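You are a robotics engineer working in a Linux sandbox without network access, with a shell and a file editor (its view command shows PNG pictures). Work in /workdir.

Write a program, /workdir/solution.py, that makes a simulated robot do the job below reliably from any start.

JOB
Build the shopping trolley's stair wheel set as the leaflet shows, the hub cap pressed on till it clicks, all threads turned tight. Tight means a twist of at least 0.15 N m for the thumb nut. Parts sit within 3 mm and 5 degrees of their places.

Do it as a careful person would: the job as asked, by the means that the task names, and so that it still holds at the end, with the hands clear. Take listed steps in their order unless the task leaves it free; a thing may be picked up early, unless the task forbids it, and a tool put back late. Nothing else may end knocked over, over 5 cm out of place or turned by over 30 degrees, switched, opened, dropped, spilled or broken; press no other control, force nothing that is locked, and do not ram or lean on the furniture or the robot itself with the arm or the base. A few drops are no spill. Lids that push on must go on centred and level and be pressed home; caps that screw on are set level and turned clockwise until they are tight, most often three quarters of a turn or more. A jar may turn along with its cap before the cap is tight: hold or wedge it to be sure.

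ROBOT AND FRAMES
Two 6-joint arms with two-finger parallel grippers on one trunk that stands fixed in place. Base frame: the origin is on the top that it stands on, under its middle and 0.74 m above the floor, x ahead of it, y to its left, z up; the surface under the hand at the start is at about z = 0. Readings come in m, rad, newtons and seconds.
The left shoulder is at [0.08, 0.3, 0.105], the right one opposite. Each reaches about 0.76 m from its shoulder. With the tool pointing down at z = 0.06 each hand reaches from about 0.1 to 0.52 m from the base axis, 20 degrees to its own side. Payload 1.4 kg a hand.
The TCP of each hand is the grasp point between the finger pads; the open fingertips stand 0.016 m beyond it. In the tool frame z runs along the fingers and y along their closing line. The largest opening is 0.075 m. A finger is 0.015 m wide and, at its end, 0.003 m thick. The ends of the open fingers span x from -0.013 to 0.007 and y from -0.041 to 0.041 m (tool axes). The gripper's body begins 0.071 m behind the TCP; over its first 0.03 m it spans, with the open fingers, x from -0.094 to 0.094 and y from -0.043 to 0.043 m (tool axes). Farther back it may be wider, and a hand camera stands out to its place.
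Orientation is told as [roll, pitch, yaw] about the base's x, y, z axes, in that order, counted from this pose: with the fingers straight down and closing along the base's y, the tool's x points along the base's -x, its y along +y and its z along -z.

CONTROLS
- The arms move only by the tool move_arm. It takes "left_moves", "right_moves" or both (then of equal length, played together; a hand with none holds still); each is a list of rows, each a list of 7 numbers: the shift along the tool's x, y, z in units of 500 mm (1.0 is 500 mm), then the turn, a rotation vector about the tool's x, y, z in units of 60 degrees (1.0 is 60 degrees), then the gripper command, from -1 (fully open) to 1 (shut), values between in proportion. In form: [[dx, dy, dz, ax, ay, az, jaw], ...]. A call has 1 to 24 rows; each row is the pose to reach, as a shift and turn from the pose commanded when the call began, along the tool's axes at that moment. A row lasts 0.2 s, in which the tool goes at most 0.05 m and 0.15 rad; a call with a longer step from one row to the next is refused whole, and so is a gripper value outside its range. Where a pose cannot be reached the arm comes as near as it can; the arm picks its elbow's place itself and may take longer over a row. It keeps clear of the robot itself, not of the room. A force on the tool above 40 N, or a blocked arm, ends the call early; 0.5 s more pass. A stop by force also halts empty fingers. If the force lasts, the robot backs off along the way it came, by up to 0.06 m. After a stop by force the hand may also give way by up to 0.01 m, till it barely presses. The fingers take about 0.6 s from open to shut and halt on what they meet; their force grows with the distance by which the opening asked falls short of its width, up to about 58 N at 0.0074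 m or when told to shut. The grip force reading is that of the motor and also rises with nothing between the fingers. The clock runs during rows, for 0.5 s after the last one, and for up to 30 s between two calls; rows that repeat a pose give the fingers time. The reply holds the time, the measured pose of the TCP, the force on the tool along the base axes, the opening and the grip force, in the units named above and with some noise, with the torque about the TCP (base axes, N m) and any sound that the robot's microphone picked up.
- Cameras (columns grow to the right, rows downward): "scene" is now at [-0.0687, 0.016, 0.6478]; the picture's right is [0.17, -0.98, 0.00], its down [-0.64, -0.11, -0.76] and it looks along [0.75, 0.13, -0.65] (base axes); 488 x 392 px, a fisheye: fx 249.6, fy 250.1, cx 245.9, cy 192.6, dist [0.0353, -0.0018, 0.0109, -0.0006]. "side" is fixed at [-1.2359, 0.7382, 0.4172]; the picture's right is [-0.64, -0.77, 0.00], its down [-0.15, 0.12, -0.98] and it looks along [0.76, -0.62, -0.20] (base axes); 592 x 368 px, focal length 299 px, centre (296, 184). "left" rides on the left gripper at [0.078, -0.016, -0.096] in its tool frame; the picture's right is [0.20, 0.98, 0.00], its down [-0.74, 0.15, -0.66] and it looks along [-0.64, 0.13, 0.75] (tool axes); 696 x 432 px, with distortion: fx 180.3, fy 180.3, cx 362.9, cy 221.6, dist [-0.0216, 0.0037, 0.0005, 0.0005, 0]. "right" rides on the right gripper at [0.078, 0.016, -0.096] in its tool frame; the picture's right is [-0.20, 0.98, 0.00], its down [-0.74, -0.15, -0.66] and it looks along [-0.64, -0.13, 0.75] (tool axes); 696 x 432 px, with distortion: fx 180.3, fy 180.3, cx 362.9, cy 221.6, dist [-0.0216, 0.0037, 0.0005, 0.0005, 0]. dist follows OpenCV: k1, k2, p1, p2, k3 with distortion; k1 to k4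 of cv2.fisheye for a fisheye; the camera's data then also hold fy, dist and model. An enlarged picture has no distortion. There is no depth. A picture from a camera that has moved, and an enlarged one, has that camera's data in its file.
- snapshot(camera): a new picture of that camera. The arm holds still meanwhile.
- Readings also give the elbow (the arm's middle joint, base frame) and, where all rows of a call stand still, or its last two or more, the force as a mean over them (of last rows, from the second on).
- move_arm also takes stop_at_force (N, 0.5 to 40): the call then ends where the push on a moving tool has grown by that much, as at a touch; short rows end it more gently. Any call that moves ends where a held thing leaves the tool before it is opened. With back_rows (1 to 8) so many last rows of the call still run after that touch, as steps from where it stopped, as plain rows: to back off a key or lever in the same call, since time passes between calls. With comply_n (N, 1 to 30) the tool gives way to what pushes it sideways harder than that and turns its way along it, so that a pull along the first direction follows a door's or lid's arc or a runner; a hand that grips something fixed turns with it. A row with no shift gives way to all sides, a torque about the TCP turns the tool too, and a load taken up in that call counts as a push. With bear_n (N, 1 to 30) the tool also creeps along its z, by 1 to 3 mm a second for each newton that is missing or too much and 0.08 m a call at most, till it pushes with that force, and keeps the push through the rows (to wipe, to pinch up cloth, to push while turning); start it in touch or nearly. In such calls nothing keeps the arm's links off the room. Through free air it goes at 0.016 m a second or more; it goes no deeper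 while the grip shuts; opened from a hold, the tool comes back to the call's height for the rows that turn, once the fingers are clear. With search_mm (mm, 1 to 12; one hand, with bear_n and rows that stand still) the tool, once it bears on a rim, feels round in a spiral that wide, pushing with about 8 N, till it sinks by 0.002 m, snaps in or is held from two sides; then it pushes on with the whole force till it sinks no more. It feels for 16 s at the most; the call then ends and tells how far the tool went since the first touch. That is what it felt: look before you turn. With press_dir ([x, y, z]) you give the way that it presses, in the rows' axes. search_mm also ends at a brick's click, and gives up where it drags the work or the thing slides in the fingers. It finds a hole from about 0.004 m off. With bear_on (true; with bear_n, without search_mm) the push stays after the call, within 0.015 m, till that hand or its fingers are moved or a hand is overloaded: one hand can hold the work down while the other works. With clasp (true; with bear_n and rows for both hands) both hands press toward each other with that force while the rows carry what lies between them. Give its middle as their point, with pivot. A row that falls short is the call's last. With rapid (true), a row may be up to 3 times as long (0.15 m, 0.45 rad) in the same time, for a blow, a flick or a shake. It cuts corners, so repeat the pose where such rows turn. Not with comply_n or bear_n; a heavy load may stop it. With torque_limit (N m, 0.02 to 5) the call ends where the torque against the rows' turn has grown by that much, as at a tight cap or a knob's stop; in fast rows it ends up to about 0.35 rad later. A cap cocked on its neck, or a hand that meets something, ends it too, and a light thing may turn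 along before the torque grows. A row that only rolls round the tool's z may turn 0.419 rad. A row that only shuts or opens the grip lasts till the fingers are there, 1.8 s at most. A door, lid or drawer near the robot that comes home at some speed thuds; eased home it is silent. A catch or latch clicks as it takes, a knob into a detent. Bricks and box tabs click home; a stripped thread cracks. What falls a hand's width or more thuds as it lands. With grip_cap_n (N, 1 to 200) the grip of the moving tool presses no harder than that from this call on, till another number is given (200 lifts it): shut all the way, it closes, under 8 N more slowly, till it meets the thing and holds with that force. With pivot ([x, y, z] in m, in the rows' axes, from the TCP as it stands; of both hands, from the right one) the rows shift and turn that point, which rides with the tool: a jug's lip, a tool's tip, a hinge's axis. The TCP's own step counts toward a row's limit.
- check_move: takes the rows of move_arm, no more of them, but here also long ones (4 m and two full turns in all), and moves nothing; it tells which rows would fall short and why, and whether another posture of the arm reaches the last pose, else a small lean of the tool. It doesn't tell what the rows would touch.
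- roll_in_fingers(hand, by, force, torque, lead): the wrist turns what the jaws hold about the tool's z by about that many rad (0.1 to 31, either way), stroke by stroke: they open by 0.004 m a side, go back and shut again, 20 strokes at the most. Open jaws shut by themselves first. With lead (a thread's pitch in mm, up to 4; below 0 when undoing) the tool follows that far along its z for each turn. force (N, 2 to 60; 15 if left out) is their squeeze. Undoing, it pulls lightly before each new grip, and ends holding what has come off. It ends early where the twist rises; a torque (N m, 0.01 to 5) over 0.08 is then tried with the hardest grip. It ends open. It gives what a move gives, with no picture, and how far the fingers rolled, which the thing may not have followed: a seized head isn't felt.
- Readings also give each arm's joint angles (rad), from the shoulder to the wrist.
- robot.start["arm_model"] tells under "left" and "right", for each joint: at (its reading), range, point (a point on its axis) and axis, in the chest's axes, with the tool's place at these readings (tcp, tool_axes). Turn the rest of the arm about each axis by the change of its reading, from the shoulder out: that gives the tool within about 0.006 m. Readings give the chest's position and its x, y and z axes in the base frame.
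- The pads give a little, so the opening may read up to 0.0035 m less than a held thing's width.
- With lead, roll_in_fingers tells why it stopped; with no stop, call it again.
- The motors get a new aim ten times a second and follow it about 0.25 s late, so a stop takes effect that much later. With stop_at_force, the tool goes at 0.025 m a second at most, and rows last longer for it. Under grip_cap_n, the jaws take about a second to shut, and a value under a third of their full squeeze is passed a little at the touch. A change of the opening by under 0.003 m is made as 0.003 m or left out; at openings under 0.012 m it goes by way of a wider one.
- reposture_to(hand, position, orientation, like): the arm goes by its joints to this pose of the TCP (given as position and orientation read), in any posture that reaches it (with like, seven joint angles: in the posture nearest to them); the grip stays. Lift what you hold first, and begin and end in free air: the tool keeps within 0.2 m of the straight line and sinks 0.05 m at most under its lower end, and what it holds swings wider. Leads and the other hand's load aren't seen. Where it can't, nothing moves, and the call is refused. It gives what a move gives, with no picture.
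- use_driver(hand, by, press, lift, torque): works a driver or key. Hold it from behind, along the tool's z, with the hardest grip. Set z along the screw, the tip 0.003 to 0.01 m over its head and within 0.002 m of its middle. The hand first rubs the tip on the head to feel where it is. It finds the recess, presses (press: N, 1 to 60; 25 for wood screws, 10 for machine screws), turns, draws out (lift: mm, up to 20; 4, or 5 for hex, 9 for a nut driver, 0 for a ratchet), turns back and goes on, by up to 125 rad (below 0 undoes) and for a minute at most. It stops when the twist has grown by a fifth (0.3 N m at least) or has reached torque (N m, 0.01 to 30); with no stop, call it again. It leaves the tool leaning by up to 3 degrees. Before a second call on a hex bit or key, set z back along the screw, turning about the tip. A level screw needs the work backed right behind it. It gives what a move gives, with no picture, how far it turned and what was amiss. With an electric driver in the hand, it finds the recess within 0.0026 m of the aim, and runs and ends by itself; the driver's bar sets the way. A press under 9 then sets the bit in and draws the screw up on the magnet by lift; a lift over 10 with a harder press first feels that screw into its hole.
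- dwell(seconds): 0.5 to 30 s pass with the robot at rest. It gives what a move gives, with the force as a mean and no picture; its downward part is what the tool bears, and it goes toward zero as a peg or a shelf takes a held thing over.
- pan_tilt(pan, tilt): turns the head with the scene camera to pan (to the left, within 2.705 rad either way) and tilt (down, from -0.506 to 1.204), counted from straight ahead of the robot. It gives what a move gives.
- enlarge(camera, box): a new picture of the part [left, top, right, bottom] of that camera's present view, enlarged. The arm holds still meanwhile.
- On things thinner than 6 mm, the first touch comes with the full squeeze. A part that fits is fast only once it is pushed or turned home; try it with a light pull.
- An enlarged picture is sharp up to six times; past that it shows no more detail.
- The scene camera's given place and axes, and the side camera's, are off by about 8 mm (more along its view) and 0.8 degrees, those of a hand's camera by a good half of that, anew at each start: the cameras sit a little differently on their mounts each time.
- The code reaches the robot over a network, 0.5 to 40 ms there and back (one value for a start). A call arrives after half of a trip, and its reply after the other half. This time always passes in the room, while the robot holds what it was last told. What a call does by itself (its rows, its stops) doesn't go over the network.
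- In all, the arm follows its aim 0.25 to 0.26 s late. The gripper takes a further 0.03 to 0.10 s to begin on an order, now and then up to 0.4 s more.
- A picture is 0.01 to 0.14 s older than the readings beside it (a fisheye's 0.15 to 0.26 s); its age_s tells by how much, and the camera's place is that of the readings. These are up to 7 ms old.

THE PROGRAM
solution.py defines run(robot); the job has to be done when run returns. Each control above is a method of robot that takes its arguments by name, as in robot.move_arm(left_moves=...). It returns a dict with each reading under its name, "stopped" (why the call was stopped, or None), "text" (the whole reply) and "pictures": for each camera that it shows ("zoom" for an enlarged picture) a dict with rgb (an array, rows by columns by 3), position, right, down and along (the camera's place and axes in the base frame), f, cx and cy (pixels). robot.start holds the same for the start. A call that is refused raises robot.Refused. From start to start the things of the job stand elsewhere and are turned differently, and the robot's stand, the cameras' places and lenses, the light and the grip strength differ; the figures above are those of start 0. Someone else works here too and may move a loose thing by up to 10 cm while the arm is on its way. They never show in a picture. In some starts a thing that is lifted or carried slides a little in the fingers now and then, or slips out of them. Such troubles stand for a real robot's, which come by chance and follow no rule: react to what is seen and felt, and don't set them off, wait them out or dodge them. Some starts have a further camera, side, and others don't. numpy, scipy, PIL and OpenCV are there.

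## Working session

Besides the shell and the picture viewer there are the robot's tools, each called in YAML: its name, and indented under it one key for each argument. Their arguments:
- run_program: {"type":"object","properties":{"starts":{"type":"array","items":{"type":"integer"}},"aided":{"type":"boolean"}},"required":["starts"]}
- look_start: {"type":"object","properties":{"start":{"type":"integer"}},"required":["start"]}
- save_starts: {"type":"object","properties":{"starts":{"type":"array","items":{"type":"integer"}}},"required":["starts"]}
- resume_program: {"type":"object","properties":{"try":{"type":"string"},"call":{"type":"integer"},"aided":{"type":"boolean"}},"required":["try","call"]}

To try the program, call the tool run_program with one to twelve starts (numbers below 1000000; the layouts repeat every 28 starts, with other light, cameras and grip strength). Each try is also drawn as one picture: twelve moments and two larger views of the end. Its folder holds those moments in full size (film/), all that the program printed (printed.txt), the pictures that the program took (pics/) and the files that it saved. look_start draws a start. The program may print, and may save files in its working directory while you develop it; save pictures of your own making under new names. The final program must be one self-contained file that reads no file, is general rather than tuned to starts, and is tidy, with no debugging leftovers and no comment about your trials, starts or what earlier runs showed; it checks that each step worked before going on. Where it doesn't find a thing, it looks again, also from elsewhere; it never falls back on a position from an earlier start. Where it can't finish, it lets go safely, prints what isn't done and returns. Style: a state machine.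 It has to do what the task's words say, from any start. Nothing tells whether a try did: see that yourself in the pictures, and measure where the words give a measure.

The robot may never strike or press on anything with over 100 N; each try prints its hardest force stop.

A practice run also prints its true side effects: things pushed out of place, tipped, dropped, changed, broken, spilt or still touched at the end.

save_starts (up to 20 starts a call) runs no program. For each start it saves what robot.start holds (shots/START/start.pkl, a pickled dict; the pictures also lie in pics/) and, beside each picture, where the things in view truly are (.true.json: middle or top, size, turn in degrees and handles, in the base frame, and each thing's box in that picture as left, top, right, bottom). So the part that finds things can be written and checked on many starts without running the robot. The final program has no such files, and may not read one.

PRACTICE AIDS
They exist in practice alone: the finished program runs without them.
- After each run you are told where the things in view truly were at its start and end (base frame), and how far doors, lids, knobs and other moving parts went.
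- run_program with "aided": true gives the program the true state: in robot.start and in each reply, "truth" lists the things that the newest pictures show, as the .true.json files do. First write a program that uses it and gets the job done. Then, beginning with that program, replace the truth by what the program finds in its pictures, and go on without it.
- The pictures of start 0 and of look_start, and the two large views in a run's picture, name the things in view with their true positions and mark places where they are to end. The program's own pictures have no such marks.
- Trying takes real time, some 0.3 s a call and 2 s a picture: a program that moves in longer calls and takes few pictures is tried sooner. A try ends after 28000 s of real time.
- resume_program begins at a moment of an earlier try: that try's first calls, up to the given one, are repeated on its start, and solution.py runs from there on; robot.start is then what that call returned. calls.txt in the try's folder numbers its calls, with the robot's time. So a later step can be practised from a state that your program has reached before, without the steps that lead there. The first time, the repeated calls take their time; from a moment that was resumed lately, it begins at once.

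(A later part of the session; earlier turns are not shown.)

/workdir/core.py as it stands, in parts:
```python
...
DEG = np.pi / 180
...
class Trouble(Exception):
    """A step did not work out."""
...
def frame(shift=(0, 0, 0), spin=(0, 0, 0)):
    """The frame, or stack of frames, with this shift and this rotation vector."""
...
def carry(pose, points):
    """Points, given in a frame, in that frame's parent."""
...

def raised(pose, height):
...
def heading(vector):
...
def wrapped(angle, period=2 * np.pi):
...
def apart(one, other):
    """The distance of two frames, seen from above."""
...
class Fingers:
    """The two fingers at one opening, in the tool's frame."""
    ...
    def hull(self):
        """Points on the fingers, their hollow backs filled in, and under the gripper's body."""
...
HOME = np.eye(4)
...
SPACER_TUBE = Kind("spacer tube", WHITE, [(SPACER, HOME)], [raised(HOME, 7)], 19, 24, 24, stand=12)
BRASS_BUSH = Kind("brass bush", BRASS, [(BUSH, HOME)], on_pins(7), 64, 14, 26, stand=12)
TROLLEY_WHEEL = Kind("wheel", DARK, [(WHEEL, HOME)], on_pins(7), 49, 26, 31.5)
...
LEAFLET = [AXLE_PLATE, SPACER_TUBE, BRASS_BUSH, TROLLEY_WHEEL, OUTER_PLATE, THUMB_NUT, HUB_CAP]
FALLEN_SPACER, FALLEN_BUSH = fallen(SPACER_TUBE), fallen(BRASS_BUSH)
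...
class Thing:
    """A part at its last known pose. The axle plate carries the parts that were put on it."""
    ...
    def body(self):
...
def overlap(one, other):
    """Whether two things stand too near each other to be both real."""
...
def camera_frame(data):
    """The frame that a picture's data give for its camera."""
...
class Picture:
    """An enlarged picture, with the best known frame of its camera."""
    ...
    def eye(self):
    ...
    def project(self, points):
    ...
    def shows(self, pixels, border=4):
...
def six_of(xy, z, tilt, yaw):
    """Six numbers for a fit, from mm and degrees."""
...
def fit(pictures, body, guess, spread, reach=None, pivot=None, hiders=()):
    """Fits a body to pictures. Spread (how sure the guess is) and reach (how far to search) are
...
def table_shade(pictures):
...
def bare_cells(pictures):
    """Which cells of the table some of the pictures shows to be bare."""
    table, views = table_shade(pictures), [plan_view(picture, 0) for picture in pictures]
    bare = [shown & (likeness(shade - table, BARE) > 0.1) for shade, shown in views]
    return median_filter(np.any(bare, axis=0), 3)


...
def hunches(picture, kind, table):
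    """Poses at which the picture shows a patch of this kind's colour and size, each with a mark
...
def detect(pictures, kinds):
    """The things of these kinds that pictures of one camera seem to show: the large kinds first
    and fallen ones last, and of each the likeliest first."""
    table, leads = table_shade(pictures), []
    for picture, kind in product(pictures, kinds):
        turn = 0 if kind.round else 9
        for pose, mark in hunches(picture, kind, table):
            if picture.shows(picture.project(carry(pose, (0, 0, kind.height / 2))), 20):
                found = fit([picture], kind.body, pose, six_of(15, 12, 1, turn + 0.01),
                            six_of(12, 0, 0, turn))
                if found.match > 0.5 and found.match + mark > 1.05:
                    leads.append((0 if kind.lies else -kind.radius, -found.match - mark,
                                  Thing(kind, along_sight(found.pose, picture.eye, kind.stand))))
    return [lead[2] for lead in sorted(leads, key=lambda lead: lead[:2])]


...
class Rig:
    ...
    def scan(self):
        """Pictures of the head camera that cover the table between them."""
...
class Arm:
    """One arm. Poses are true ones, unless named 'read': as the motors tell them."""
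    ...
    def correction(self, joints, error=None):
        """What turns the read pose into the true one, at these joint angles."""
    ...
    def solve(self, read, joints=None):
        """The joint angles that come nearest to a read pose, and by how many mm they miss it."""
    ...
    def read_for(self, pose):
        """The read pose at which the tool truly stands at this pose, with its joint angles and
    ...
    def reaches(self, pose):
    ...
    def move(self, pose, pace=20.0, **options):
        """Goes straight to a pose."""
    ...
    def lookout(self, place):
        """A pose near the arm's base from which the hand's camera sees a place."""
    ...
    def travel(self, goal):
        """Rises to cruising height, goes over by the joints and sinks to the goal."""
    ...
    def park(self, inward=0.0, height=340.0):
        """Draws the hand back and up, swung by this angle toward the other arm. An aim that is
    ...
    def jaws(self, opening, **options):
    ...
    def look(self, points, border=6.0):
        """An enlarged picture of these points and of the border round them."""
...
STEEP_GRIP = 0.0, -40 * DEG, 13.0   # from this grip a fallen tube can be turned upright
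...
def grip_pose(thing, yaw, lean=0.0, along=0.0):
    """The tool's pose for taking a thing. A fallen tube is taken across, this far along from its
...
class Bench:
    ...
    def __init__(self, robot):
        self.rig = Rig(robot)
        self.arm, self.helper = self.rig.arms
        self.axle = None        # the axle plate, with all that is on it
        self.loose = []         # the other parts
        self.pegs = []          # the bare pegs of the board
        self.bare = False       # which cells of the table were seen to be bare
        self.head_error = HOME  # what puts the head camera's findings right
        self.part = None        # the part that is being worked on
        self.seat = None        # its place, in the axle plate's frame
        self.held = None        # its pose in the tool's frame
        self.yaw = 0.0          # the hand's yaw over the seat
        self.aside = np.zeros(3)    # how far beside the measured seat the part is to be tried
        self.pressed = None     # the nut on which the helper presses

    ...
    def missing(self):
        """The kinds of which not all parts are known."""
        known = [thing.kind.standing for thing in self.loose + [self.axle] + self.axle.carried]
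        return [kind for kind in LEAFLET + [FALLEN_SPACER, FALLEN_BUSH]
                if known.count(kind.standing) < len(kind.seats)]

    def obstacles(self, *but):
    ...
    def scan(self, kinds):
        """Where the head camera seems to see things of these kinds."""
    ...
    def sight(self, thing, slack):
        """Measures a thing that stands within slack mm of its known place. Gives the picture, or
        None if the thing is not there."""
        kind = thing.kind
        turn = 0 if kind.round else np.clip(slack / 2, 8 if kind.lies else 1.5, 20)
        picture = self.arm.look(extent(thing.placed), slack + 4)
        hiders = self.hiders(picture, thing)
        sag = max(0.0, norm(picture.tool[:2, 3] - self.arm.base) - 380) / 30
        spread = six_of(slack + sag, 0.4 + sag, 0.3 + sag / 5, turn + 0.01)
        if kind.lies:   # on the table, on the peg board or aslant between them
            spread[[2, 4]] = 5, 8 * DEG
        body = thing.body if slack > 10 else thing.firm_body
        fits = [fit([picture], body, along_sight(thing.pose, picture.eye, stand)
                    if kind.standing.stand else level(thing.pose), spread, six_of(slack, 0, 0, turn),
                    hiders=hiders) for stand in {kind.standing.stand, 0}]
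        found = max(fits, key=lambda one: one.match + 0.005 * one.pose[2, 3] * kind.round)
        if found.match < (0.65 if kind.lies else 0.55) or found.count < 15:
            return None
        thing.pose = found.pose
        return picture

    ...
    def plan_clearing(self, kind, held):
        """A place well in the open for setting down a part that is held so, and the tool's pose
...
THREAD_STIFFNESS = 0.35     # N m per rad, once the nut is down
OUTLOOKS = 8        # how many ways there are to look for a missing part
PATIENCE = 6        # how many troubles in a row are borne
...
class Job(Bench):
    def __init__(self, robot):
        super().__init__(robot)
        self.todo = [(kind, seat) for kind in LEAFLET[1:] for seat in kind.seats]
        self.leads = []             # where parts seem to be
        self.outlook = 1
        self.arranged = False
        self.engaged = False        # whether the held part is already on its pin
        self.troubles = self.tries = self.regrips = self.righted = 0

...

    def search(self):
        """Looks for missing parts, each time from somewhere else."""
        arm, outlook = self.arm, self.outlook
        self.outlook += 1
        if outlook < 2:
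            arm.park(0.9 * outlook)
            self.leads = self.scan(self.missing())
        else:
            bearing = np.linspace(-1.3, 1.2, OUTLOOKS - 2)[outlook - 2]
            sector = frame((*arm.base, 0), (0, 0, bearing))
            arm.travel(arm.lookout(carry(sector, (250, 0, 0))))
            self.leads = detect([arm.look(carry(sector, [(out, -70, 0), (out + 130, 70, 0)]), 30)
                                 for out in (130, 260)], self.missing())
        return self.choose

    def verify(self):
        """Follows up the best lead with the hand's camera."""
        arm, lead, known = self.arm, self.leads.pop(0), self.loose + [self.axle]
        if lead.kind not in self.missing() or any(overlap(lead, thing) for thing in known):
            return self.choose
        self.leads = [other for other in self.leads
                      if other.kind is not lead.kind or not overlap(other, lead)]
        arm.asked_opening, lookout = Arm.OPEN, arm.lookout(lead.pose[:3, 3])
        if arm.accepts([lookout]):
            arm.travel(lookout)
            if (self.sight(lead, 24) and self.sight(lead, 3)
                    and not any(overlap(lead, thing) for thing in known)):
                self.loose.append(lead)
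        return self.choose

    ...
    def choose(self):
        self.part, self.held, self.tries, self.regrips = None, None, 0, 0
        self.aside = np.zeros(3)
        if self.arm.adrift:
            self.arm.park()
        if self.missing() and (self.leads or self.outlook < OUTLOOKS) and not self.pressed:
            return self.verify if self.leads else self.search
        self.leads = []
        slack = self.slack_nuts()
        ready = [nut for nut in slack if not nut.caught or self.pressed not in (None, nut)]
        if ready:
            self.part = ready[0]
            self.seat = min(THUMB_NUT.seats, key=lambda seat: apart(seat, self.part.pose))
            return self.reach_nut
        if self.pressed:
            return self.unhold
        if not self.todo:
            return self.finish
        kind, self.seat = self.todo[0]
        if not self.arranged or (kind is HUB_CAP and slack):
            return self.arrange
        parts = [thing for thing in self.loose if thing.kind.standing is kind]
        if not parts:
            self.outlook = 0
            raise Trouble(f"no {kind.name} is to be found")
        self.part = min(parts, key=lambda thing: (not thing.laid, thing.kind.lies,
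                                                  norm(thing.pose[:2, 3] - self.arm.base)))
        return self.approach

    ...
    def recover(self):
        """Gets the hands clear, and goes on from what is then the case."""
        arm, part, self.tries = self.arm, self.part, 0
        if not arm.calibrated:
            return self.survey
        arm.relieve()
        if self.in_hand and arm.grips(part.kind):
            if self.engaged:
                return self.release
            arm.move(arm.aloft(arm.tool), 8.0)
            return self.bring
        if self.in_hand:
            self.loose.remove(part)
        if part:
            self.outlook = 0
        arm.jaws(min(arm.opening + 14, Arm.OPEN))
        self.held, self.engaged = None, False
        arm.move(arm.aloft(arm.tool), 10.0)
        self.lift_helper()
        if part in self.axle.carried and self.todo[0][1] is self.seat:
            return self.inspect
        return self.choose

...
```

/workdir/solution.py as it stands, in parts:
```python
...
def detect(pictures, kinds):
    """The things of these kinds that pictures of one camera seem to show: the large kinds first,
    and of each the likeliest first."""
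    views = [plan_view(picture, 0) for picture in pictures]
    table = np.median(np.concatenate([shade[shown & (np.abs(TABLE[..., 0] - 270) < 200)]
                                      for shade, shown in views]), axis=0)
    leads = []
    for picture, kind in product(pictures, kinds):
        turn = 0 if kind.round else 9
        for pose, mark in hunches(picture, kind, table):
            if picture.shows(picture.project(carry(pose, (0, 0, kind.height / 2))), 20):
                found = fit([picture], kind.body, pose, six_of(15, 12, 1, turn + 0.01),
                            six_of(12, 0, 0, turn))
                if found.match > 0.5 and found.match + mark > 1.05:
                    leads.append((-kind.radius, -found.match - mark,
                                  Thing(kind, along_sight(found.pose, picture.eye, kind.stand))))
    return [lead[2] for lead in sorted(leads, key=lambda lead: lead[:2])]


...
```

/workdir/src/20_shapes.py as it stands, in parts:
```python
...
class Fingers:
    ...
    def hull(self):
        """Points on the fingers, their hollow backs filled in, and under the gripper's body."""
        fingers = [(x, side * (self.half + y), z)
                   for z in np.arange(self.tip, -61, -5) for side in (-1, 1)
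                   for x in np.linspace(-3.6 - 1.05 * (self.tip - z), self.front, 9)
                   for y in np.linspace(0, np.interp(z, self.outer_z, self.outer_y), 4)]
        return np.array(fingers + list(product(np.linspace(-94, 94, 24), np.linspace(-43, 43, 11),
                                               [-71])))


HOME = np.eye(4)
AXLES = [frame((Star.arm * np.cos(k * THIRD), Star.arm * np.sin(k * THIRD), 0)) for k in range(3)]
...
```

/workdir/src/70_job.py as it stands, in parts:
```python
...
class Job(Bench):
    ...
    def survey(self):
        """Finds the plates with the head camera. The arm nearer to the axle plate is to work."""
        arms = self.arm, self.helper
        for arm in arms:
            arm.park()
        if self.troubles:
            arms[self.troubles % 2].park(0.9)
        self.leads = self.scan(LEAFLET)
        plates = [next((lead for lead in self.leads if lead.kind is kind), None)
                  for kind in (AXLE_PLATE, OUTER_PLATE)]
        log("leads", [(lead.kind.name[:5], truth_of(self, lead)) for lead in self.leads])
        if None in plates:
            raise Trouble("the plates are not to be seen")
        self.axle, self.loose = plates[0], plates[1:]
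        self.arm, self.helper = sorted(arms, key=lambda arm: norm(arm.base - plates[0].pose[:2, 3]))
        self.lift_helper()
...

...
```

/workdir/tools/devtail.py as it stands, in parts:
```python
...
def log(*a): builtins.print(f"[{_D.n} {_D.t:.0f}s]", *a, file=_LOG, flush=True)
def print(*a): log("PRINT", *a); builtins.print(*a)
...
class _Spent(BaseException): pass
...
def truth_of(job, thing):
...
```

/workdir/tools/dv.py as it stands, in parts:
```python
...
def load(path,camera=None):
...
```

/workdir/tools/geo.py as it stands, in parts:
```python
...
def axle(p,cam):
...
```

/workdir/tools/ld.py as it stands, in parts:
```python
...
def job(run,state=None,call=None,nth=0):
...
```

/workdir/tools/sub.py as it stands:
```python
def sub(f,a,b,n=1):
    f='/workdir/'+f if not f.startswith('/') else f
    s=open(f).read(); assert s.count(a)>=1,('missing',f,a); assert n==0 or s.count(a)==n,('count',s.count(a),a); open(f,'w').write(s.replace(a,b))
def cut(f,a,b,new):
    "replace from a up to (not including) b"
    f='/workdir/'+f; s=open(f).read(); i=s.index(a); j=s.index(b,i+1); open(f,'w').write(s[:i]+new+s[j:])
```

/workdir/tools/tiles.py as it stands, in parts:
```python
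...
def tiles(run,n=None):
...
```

View /workdir/view/m.png

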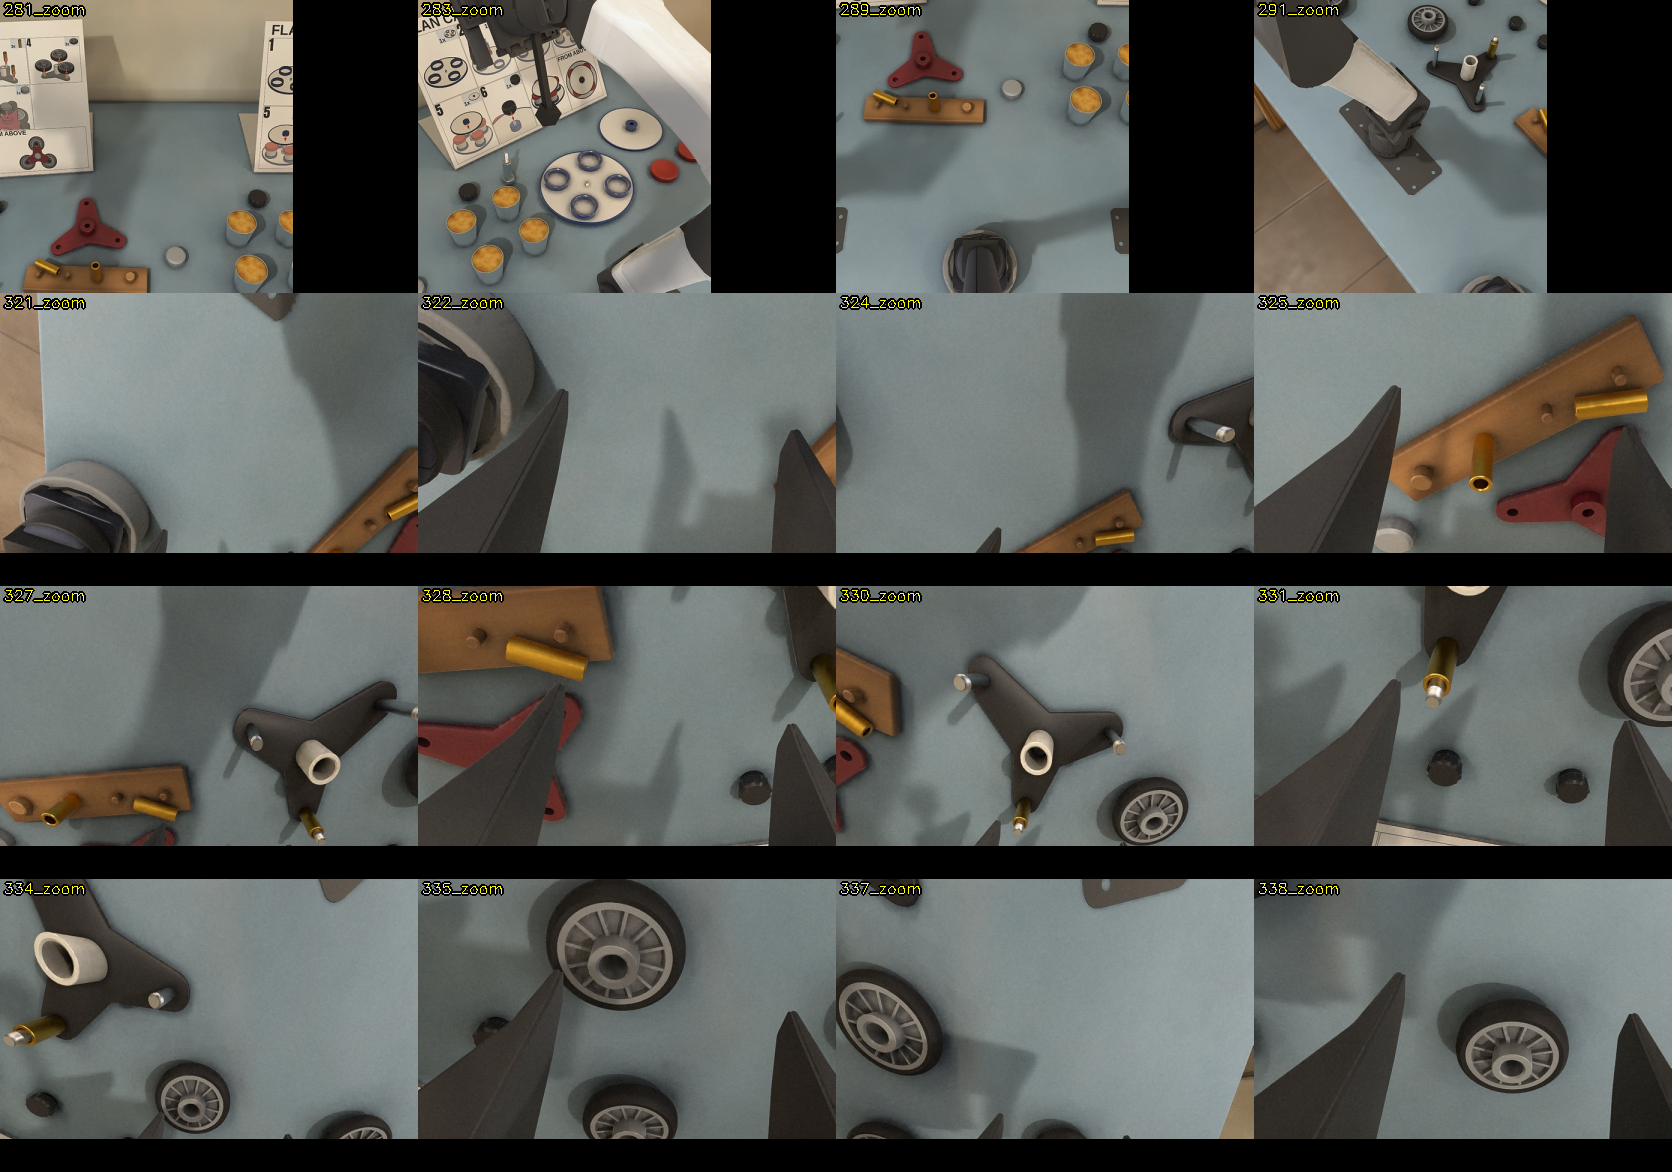

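```bash
cd /workdir; cat > /tmp/t3.py <<'E'
import sys; sys.path.insert(0,'/workdir/tools')
from ld import *
from core import *
from tiles import tiles
import time
run='027_start61'
j=job(run,'search',nth=1); arm=j.arm
def hand(n):
    f=f'runs/{run}/pics/{n}_zoom.png'; d=json.load(open(f[:-3]+'json')); d['rgb']=cv2.imread(f)[...,::-1]
    read=camera_frame(d)@inv(arm.read_mount); q=arm.solve(read)[0]
    return Picture(d,arm.correction(q)@read@arm.mount)
def show(P,kinds):
    table=table_shade(P)
    for i,p in enumerate(P):
      for kind in kinds:
        for pose,mark in hunches(p,kind,table):
            if p.shows(p.project(carry(pose,(0,0,kind.height/2))),20):
                f=fit([p],kind.body,pose,six_of(15,12,1,9.01),six_of(12,0,0,9))
                if f.match>.5: print(i,kind.name[7:12],f.pose[:3,3],round(heading(f.pose[:,0])/DEG),'mark %.2f match %.2f n %d'%(mark,f.match,f.count))
show([hand(n) for n in (324,325,327,328,330,331,334)],[FALLEN_BUSH,FALLEN_SPACER])
P=tiles('runs/'+run); print('head'); show(P[16:24],[FALLEN_BUSH])
ims=[]
for r in ('027_start61','027_start86','027_start105','027_start59','025_start73','027_start65'):
    P=tiles('runs/'+r); b=bare_cells(P[:8]); ims.append(cv2.resize((b[::-1,::-1]*255).astype(np.uint8),None,fx=1.4,fy=1.4))
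cv2.imwrite('view/m.png',np.vstack([np.hstack(ims[i:i+2]) for i in (0,2,4)]))
E
python3 /tmp/t3.py
```

```text
0 brass [291.6 159.2  10.5] 65 mark 0.39 match 0.88 n 51
1 brass [291.1 159.2  11.2] 65 mark 0.35 match 0.86 n 50
2 brass [291.6 158.6  10.7] 64 mark 0.41 match 0.88 n 52
2 brass [331.1 325.5   2.5] 29 mark 0.33 match 0.66 n 39
2 brass [281.4  61.8  10.7] 115 mark 0.32 match 0.56 n 42
3 brass [291.4 158.7  11.2] 65 mark 0.36 match 0.85 n 52
4 brass [327.5 317.7  -0.5] 6 mark 0.26 match 0.70 n 40
4 space [256.9 311.6   0.3] -6 mark 0.41 match 0.54 n 45
4 space [271.5 460.   -0.1] -9 mark 0.26 match 0.61 n 51
4 space [262.4 430.2   0.1] 109 mark 0.20 match 0.56 n 47
5 brass [331.7 318.4   6. ] 7 mark 0.22 match 0.54 n 31
5 space [509.4 331.6  -4.8] 96 mark 0.68 match 0.75 n 30
6 brass [330.4 312.4   4.1] 154 mark 0.33 match 0.69 n 52
6 space [265.7 308.2   1. ] 148 mark 0.56 match 0.55 n 54
6 space [263.6 427.9  -0.2] -10 mark 0.26 match 0.57 n 47
6 space [285.3 461.2  -4.1] 4 mark 0.24 match 0.59 n 49
head
1 brass [277.7 161.4   3.2] 67 mark 0.44 match 0.66 n 38
1 brass [309.4 324.9   2.1] 33 mark 0.25 match 0.79 n 46
2 brass [271.2  82.2  -4.4] 13 mark 0.53 match 0.72 n 42
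2 brass [276.6 162.5  11. ] 66 mark 0.46 match 0.66 n 38
2 brass [ 370.4 -180.     0.3] 57 mark 0.42 match 0.71 n 41
2 brass [ 275.6 -181.     0.9] 58 mark 0.42 match 0.58 n 35
3 brass [ 287.4 -156.7   -3.2] 163 mark 0.45 match 0.55 n 41
3 brass [ 381.9 -155.5   -0.7] 166 mark 0.44 match 0.51 n 38
3 brass [ 376.7 -272.5   -0.6] 56 mark 0.44 match 0.69 n 41
3 brass [ 286.4 -263.2    1.5] 56 mark 0.42 match 0.63 n 37
3 brass [ 293.5 -179.7    5. ] 71 mark 0.42 match 0.58 n 30
5 brass [ 299.5 -276.1    1.1] 72 mark 0.44 match 0.69 n 44
6 brass [279.5 163.    6.7] 66 mark 0.46 match 0.62 n 36
6 brass [ 289.3 -162.3    2.9] 164 mark 0.44 match 0.55 n 41
6 brass [264.5  80.9 -11.9] 7 mark 0.44 match 0.74 n 43
6 brass [ 378.2 -164.6   -2. ] 148 mark 0.43 match 0.52 n 39
6 brass [ 370.7 -180.9    1.1] 58 mark 0.43 match 0.63 n 37
6 brass [ 275.6 -181.3    2.2] 57 mark 0.42 match 0.64 n 38
6 brass [249.8   4.8   9.9] -2 mark 0.15 match 0.64 n 37
7 brass [314.6 325.2  -2.4] 32 mark 0.29 match 0.83 n 49
```

View /workdir/view/m.png

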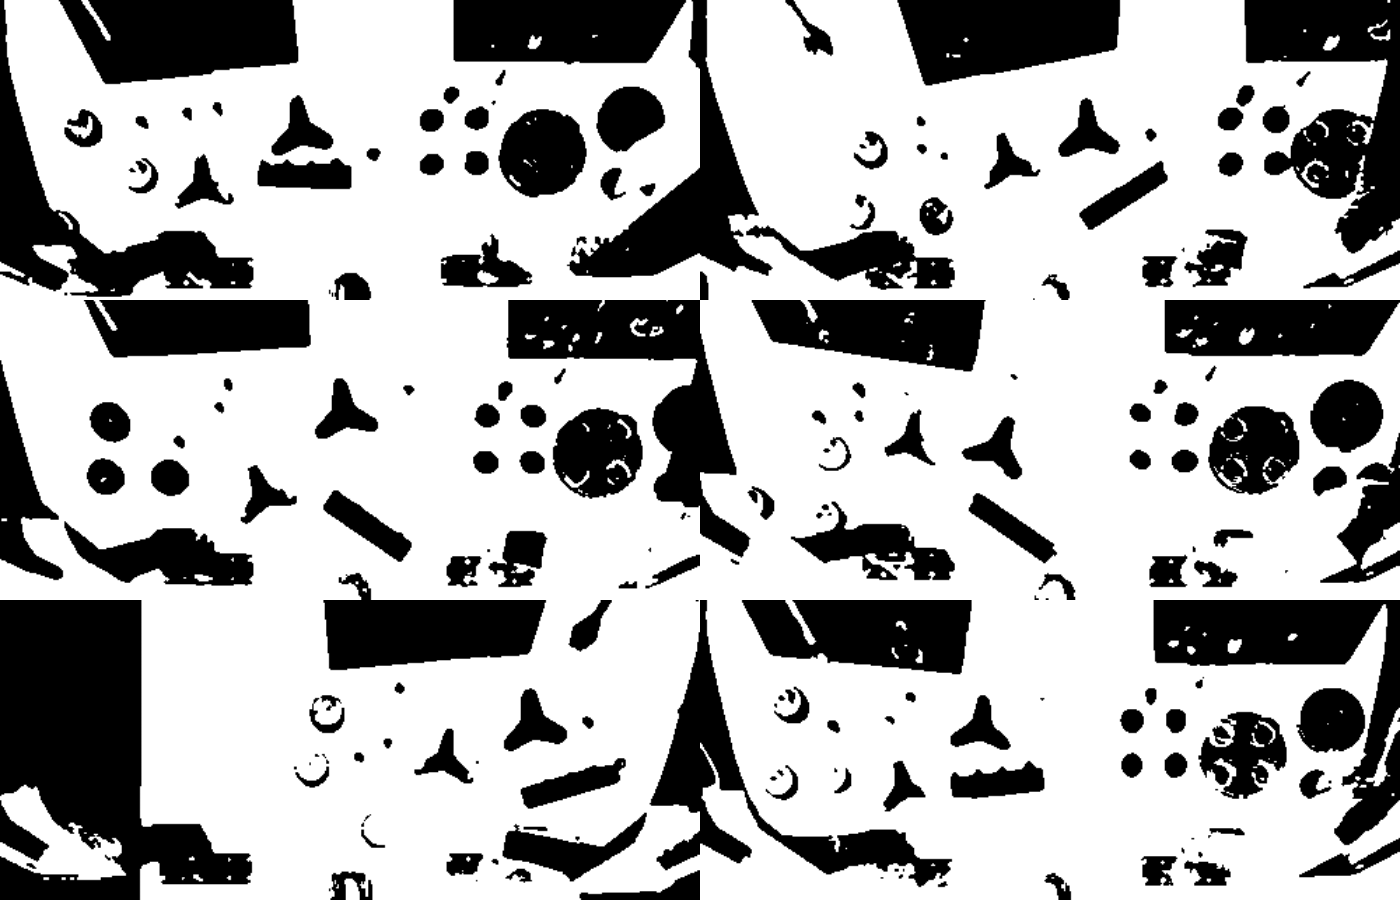

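```bash
cd /workdir; cat > /tmp/e3.py <<'E'
import sys; sys.path.insert(0,'/workdir/tools')
from sub import sub,cut
H,S,T,V,D,A,B,J=['src/'+n+'.py' for n in '10_head 20_shapes 25_things 30_vision 35_search 40_arm 60_bench 70_job'.split()]
sub(D,"BARE) > 0.1)","BARE) > 0.2)")
sub(D,'''the large kinds first
    and fallen ones last, and of each the likeliest first."""''','''the large kinds first,
    and of each the likeliest first."""''')
sub(D,"(0 if kind.lies else -kind.radius,","(-kind.radius,")
sub(B,"(0.65 if kind.lies else 0.55)","(0.7 if kind.lies else 0.55)")
sub(B,"        self.part = None        #","        self.mishap = None      # the hand's pose when something last went wrong with a part\n        self.part = None        #")
sub(B,'''        return [kind for kind in LEAFLET + [FALLEN_SPACER, FALLEN_BUSH]
                if known.count(kind.standing) < len(kind.seats)]
''','''        kinds = LEAFLET if self.mishap is None else LEAFLET + [FALLEN_SPACER, FALLEN_BUSH]
        return [kind for kind in kinds if known.count(kind.standing) < len(kind.seats)]
''')
sub(J,"OUTLOOKS = 8 ","OUTLOOKS = 9 ")
sub(J,"        self.outlook = 1\n","        self.outlook = 2            # the way to look next for a missing part\n")
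cut(J,"    def search(self):","        log(\"leads\", [(lead.kind.name[:5], truth_of(self, lead)) for lead in self.leads])\n        return self.choose",'''    def search(self):
        """Looks for missing parts: where one was lost, then with the head camera, then with the
        hand's camera all round the arm."""
        arm, outlook = self.arm, self.outlook
        self.outlook += 1
        arm.asked_opening = Arm.OPEN
        if outlook in (1, 2):
            arm.park(0.9 * (outlook - 1))
            leads = self.scan(self.missing())
        else:
            if outlook:
                bearing, out = np.linspace(-1.3, 1.2, OUTLOOKS - 3)[outlook - 3], 260
            else:
                bearing, out = arm.bearing(self.mishap), norm(self.mishap[:2, 3] - arm.base)
            sector = frame((*arm.base, 0), (0, 0, bearing)) @ frame((out, 0, 0))
            arm.travel(arm.lookout(carry(sector, (30, 0, 0))))
            leads = detect([arm.look(carry(sector, [(near, -70, 0), (near + 130, 70, 0)]), 30)
                            for near in (-120, -10)], self.missing())
        leads = [(apart(lead.pose, self.mishap) if lead.kind.lies else 0, lead) for lead in leads]
        self.leads = [lead for far, lead in sorted(leads, key=lambda pair: pair[0]) if far < 300]
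''')
sub(J,'''        arm.asked_opening, lookout = Arm.OPEN, arm.lookout(lead.pose[:3, 3])''','''        lookout = arm.lookout(lead.pose[:3, 3])''')
sub(J,"            self.outlook = 0\n            raise Trouble(f\"no {kind.name}","            self.outlook = 1\n            raise Trouble(f\"no {kind.name}")
sub(J,"        if part:\n            self.outlook = 0\n","        if part:\n            self.outlook, self.mishap = 0, arm.tool\n")
sub(J,'''        self.leads = [other for other in self.leads
                      if other.kind is not lead.kind or not overlap(other, lead)]''','''        self.leads = [other for other in self.leads if other.kind is not lead.kind
                      or apart(other.pose, lead.pose) > (10 if lead.kind.lies else 25)]''')
E
python3 /tmp/e3.py; python3 tools/build.py
cat > tools/x_drop.py <<'E'
# dev only: let tubes fall on purpose, to practise picking them up
_bring = Job.bring; _dropped = []
def bring(self):
    kind = self.part.kind
    rng = np.random.default_rng(int(self.arm.zero[1] * 1e5 + self.axle.pose[0, 3]) + len(_dropped))
    if kind in (SPACER_TUBE, BRASS_BUSH) and _dropped.count(kind) < 1:
        _dropped.append(kind); a = rng.uniform(0, 7); arm = self.arm
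        pose = frame(rng.uniform(4, 14) * np.array([np.cos(a), np.sin(a), 0]) + (0, 0, 12)) @ arm.tool @ frame(spin=(rng.choice([-.3, .3]), rng.uniform(-.1, .3), 0))
        arm.move(pose if arm.reaches(pose) else raised(arm.tool, 5), 10.0); arm.jaws(kind.width + 25); arm.jaws(0)
        raise Trouble("DEV DROP")
    return _bring(self)
Job.bring = bring
_choose = Job.choose
def choose(self):
    if self.todo[0][0] is TROLLEY_WHEEL: raise _Spent("stop")
    return _choose(self)
Job.choose = choose
DEV_BUDGET = 800
E
cat > /tmp/t4.py <<'E'
import sys; sys.path.insert(0,'/workdir/tools')
from ld import *
from core import *
from tiles import tiles
import time,core
for run in ('027_start61','027_start86','027_start105','027_start59','025_start73'):
    j=job(run,'approach'); arm=j.arm; j.bare=bare_cells(tiles('runs/'+run)[:8]); j.mishap=None
    for t in j.loose+[j.axle]: t.laid=False
    n=[0]
    def acc(self,p): n[0]+=1; return True
    Arm.accepts=acc
    for kind in (FALLEN_BUSH,FALLEN_SPACER):
        t=time.time(); held=inv(grip_pose(Thing(kind,HOME),0,0,0)); place,pose=j.plan_clearing(kind,held)
        g=grip_pose(Thing(kind,place),*STEEP_GRIP); held=inv(g)@place@kind.body[0][1]
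        p2,pose2=j.plan_clearing(kind.standing,held)
        print(run,kind.name[7:12],place[:3,3],round(wrapped(heading(place[:,0])-arm.bearing(place)),1),arm.read_for(g)[1],'low %.1f'%carry(g,Fingers(32).hull())[:,2].min(),'|',p2[:3,3],round(wrapped(heading(p2[:,0])-arm.bearing(p2)),1),arm.read_for(pose2)[1],'foot z %.1f'%(pose2@held)[2,3],'%.1fs'%(time.time()-t),n)
E
python3 /tmp/t4.py
```

```text
027_start61 brass [188.1 146.4   0. ] -1.7 [ 1.6  0.3  2.3  1.   2.1 -0.9] low 1.6 | [207.3 123.4   0. ] 0.9 [ 1.3 -0.3  2.5  0.7  2.4  1.3] foot z 0.0 0.4s [3]
027_start61 space [188.1 146.4   0. ] -1.7 [ 1.6  0.3  2.3  1.   2.1 -0.9] low 4.1 | [188.1 146.4   0. ] 1.2 [ 1.4 -0.2  2.4  1.1  2.4  1.8] foot z 0.0 0.3s [6]
027_start86 brass [284.3 568.4   0. ] -1.7 [-0.4  0.6  1.8  1.1  2.3 -1.2] low 1.6 | [151.4  24.6   0. ] 0.0 [ 1.3 -0.5  2.8  0.   1.6 -0. ] foot z 0.0 0.3s [3]
027_start86 space [284.3 568.4   0. ] -1.7 [-0.4  0.6  1.8  1.1  2.3 -1.2] low 4.1 | [110.6  44.8   0. ] -1.2 [ 1.  -0.   2.3  0.9  0.8 -1.7] foot z 0.0 0.3s [6]
027_start105 brass [370.1 220.7   0. ] -1.4 [ 0.7  0.7  1.6  1.3  2.1 -0.9] low 1.6 | [110.6  44.9   0. ] 0.0 [ 1.4 -0.7  2.8  0.2  1.6 -0.1] foot z -0.0 0.4s [5]
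027_start105 space [370.1 220.7   0. ] -1.4 [ 0.7  0.7  1.6  1.3  2.1 -0.9] low 4.1 | [159.2  92.4   0. ] 0.9 [ 1.6 -0.3  2.6  0.7  2.4  1.2] foot z 0.0 0.4s [10]
027_start59 brass [179.8 -60.5   0. ] -1.4 [ 1.6  0.9  1.2  1.4  2.1 -0.9] low 1.6 | [133.9 -72.6   0. ] -1.2 [ 1.1  0.4  1.8  0.8  0.7 -1.4] foot z 0.0 0.4s [3]
027_start59 space [179.8 -60.5   0. ] 1.4 [0.9 0.9 1.2 1.4 1.  0.9] low 4.1 | [133.9 -72.6   0. ] -1.2 [ 1.1  0.4  1.8  0.8  0.7 -1.4] foot z 0.0 0.4s [6]
025_start73 brass [179.7  60.6   0. ] 1.4 [ 1.6  0.9  1.3  1.4  2.2 -0.9] low 1.6 | [ 168.  -131.7    0. ] 0.6 [ 0.5 -0.7  2.8  0.6  0.8 -0.9] foot z -0.0 0.3s [3]
025_start73 space [179.7  60.6   0. ] 1.4 [ 1.6  0.9  1.3  1.4  2.2 -0.9] low 4.1 | [ 168.  -131.7    0. ] 0.6 [ 0.5 -0.7  2.8  0.6  0.9 -0.9] foot z 0.0 0.3s [6]
```

```bash
cd /workdir; python3 - <<'E'
import sys; sys.path.insert(0,'/workdir/tools')
from sub import sub,cut
cut('src/20_shapes.py',"        return np.array(fingers + list(product(","HOME = np.eye(4)",'''        across = np.linspace(-43, 43, 11)
        return np.array([*fingers, *product(np.linspace(-94, 94, 24), across, [-71]),
                         *product((-94, 94), across, np.arange(-80, -140, -9))])


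''')
sub('src/20_shapes.py',"and under the gripper's body.","and on the gripper's body.")
E
python3 tools/build.py dev tools/x_drop.py; python3 /tmp/t4.py | cut -c1-150 | head -4
```

```text
027_start61 brass [206.2 163.6   0. ] -1.7 [ 1.5  0.3  2.3  1.   2.1 -0.9] low 1.6 | [160.8  -3.8   0. ] 0.0 [ 1.2 -0.3  2.6 -0.   1.5 -0. ] foot z 0.
027_start61 space [206.2 163.6   0. ] -1.7 [ 1.5  0.3  2.3  1.   2.1 -0.9] low 4.1 | [160.8  -3.8   0. ] -0.3 [ 1.1 -0.3  2.6  0.   1.2 -0.3] foot z 0
027_start86 brass [284.3 568.4   0. ] -1.4 [-0.4  0.8  1.5  1.4  2.2 -0.9] low 1.6 | [198.   11.1   0. ] 0.3 [ 1.3 -0.3  2.6  0.   2.   0.3] foot z 0.
027_start86 space [284.3 568.4   0. ] -1.4 [-0.4  0.8  1.5  1.4  2.2 -0.9] low 4.1 | [198.   11.1   0. ] 0.3 [ 1.3 -0.3  2.6  0.   2.   0.3] foot z 0.
```

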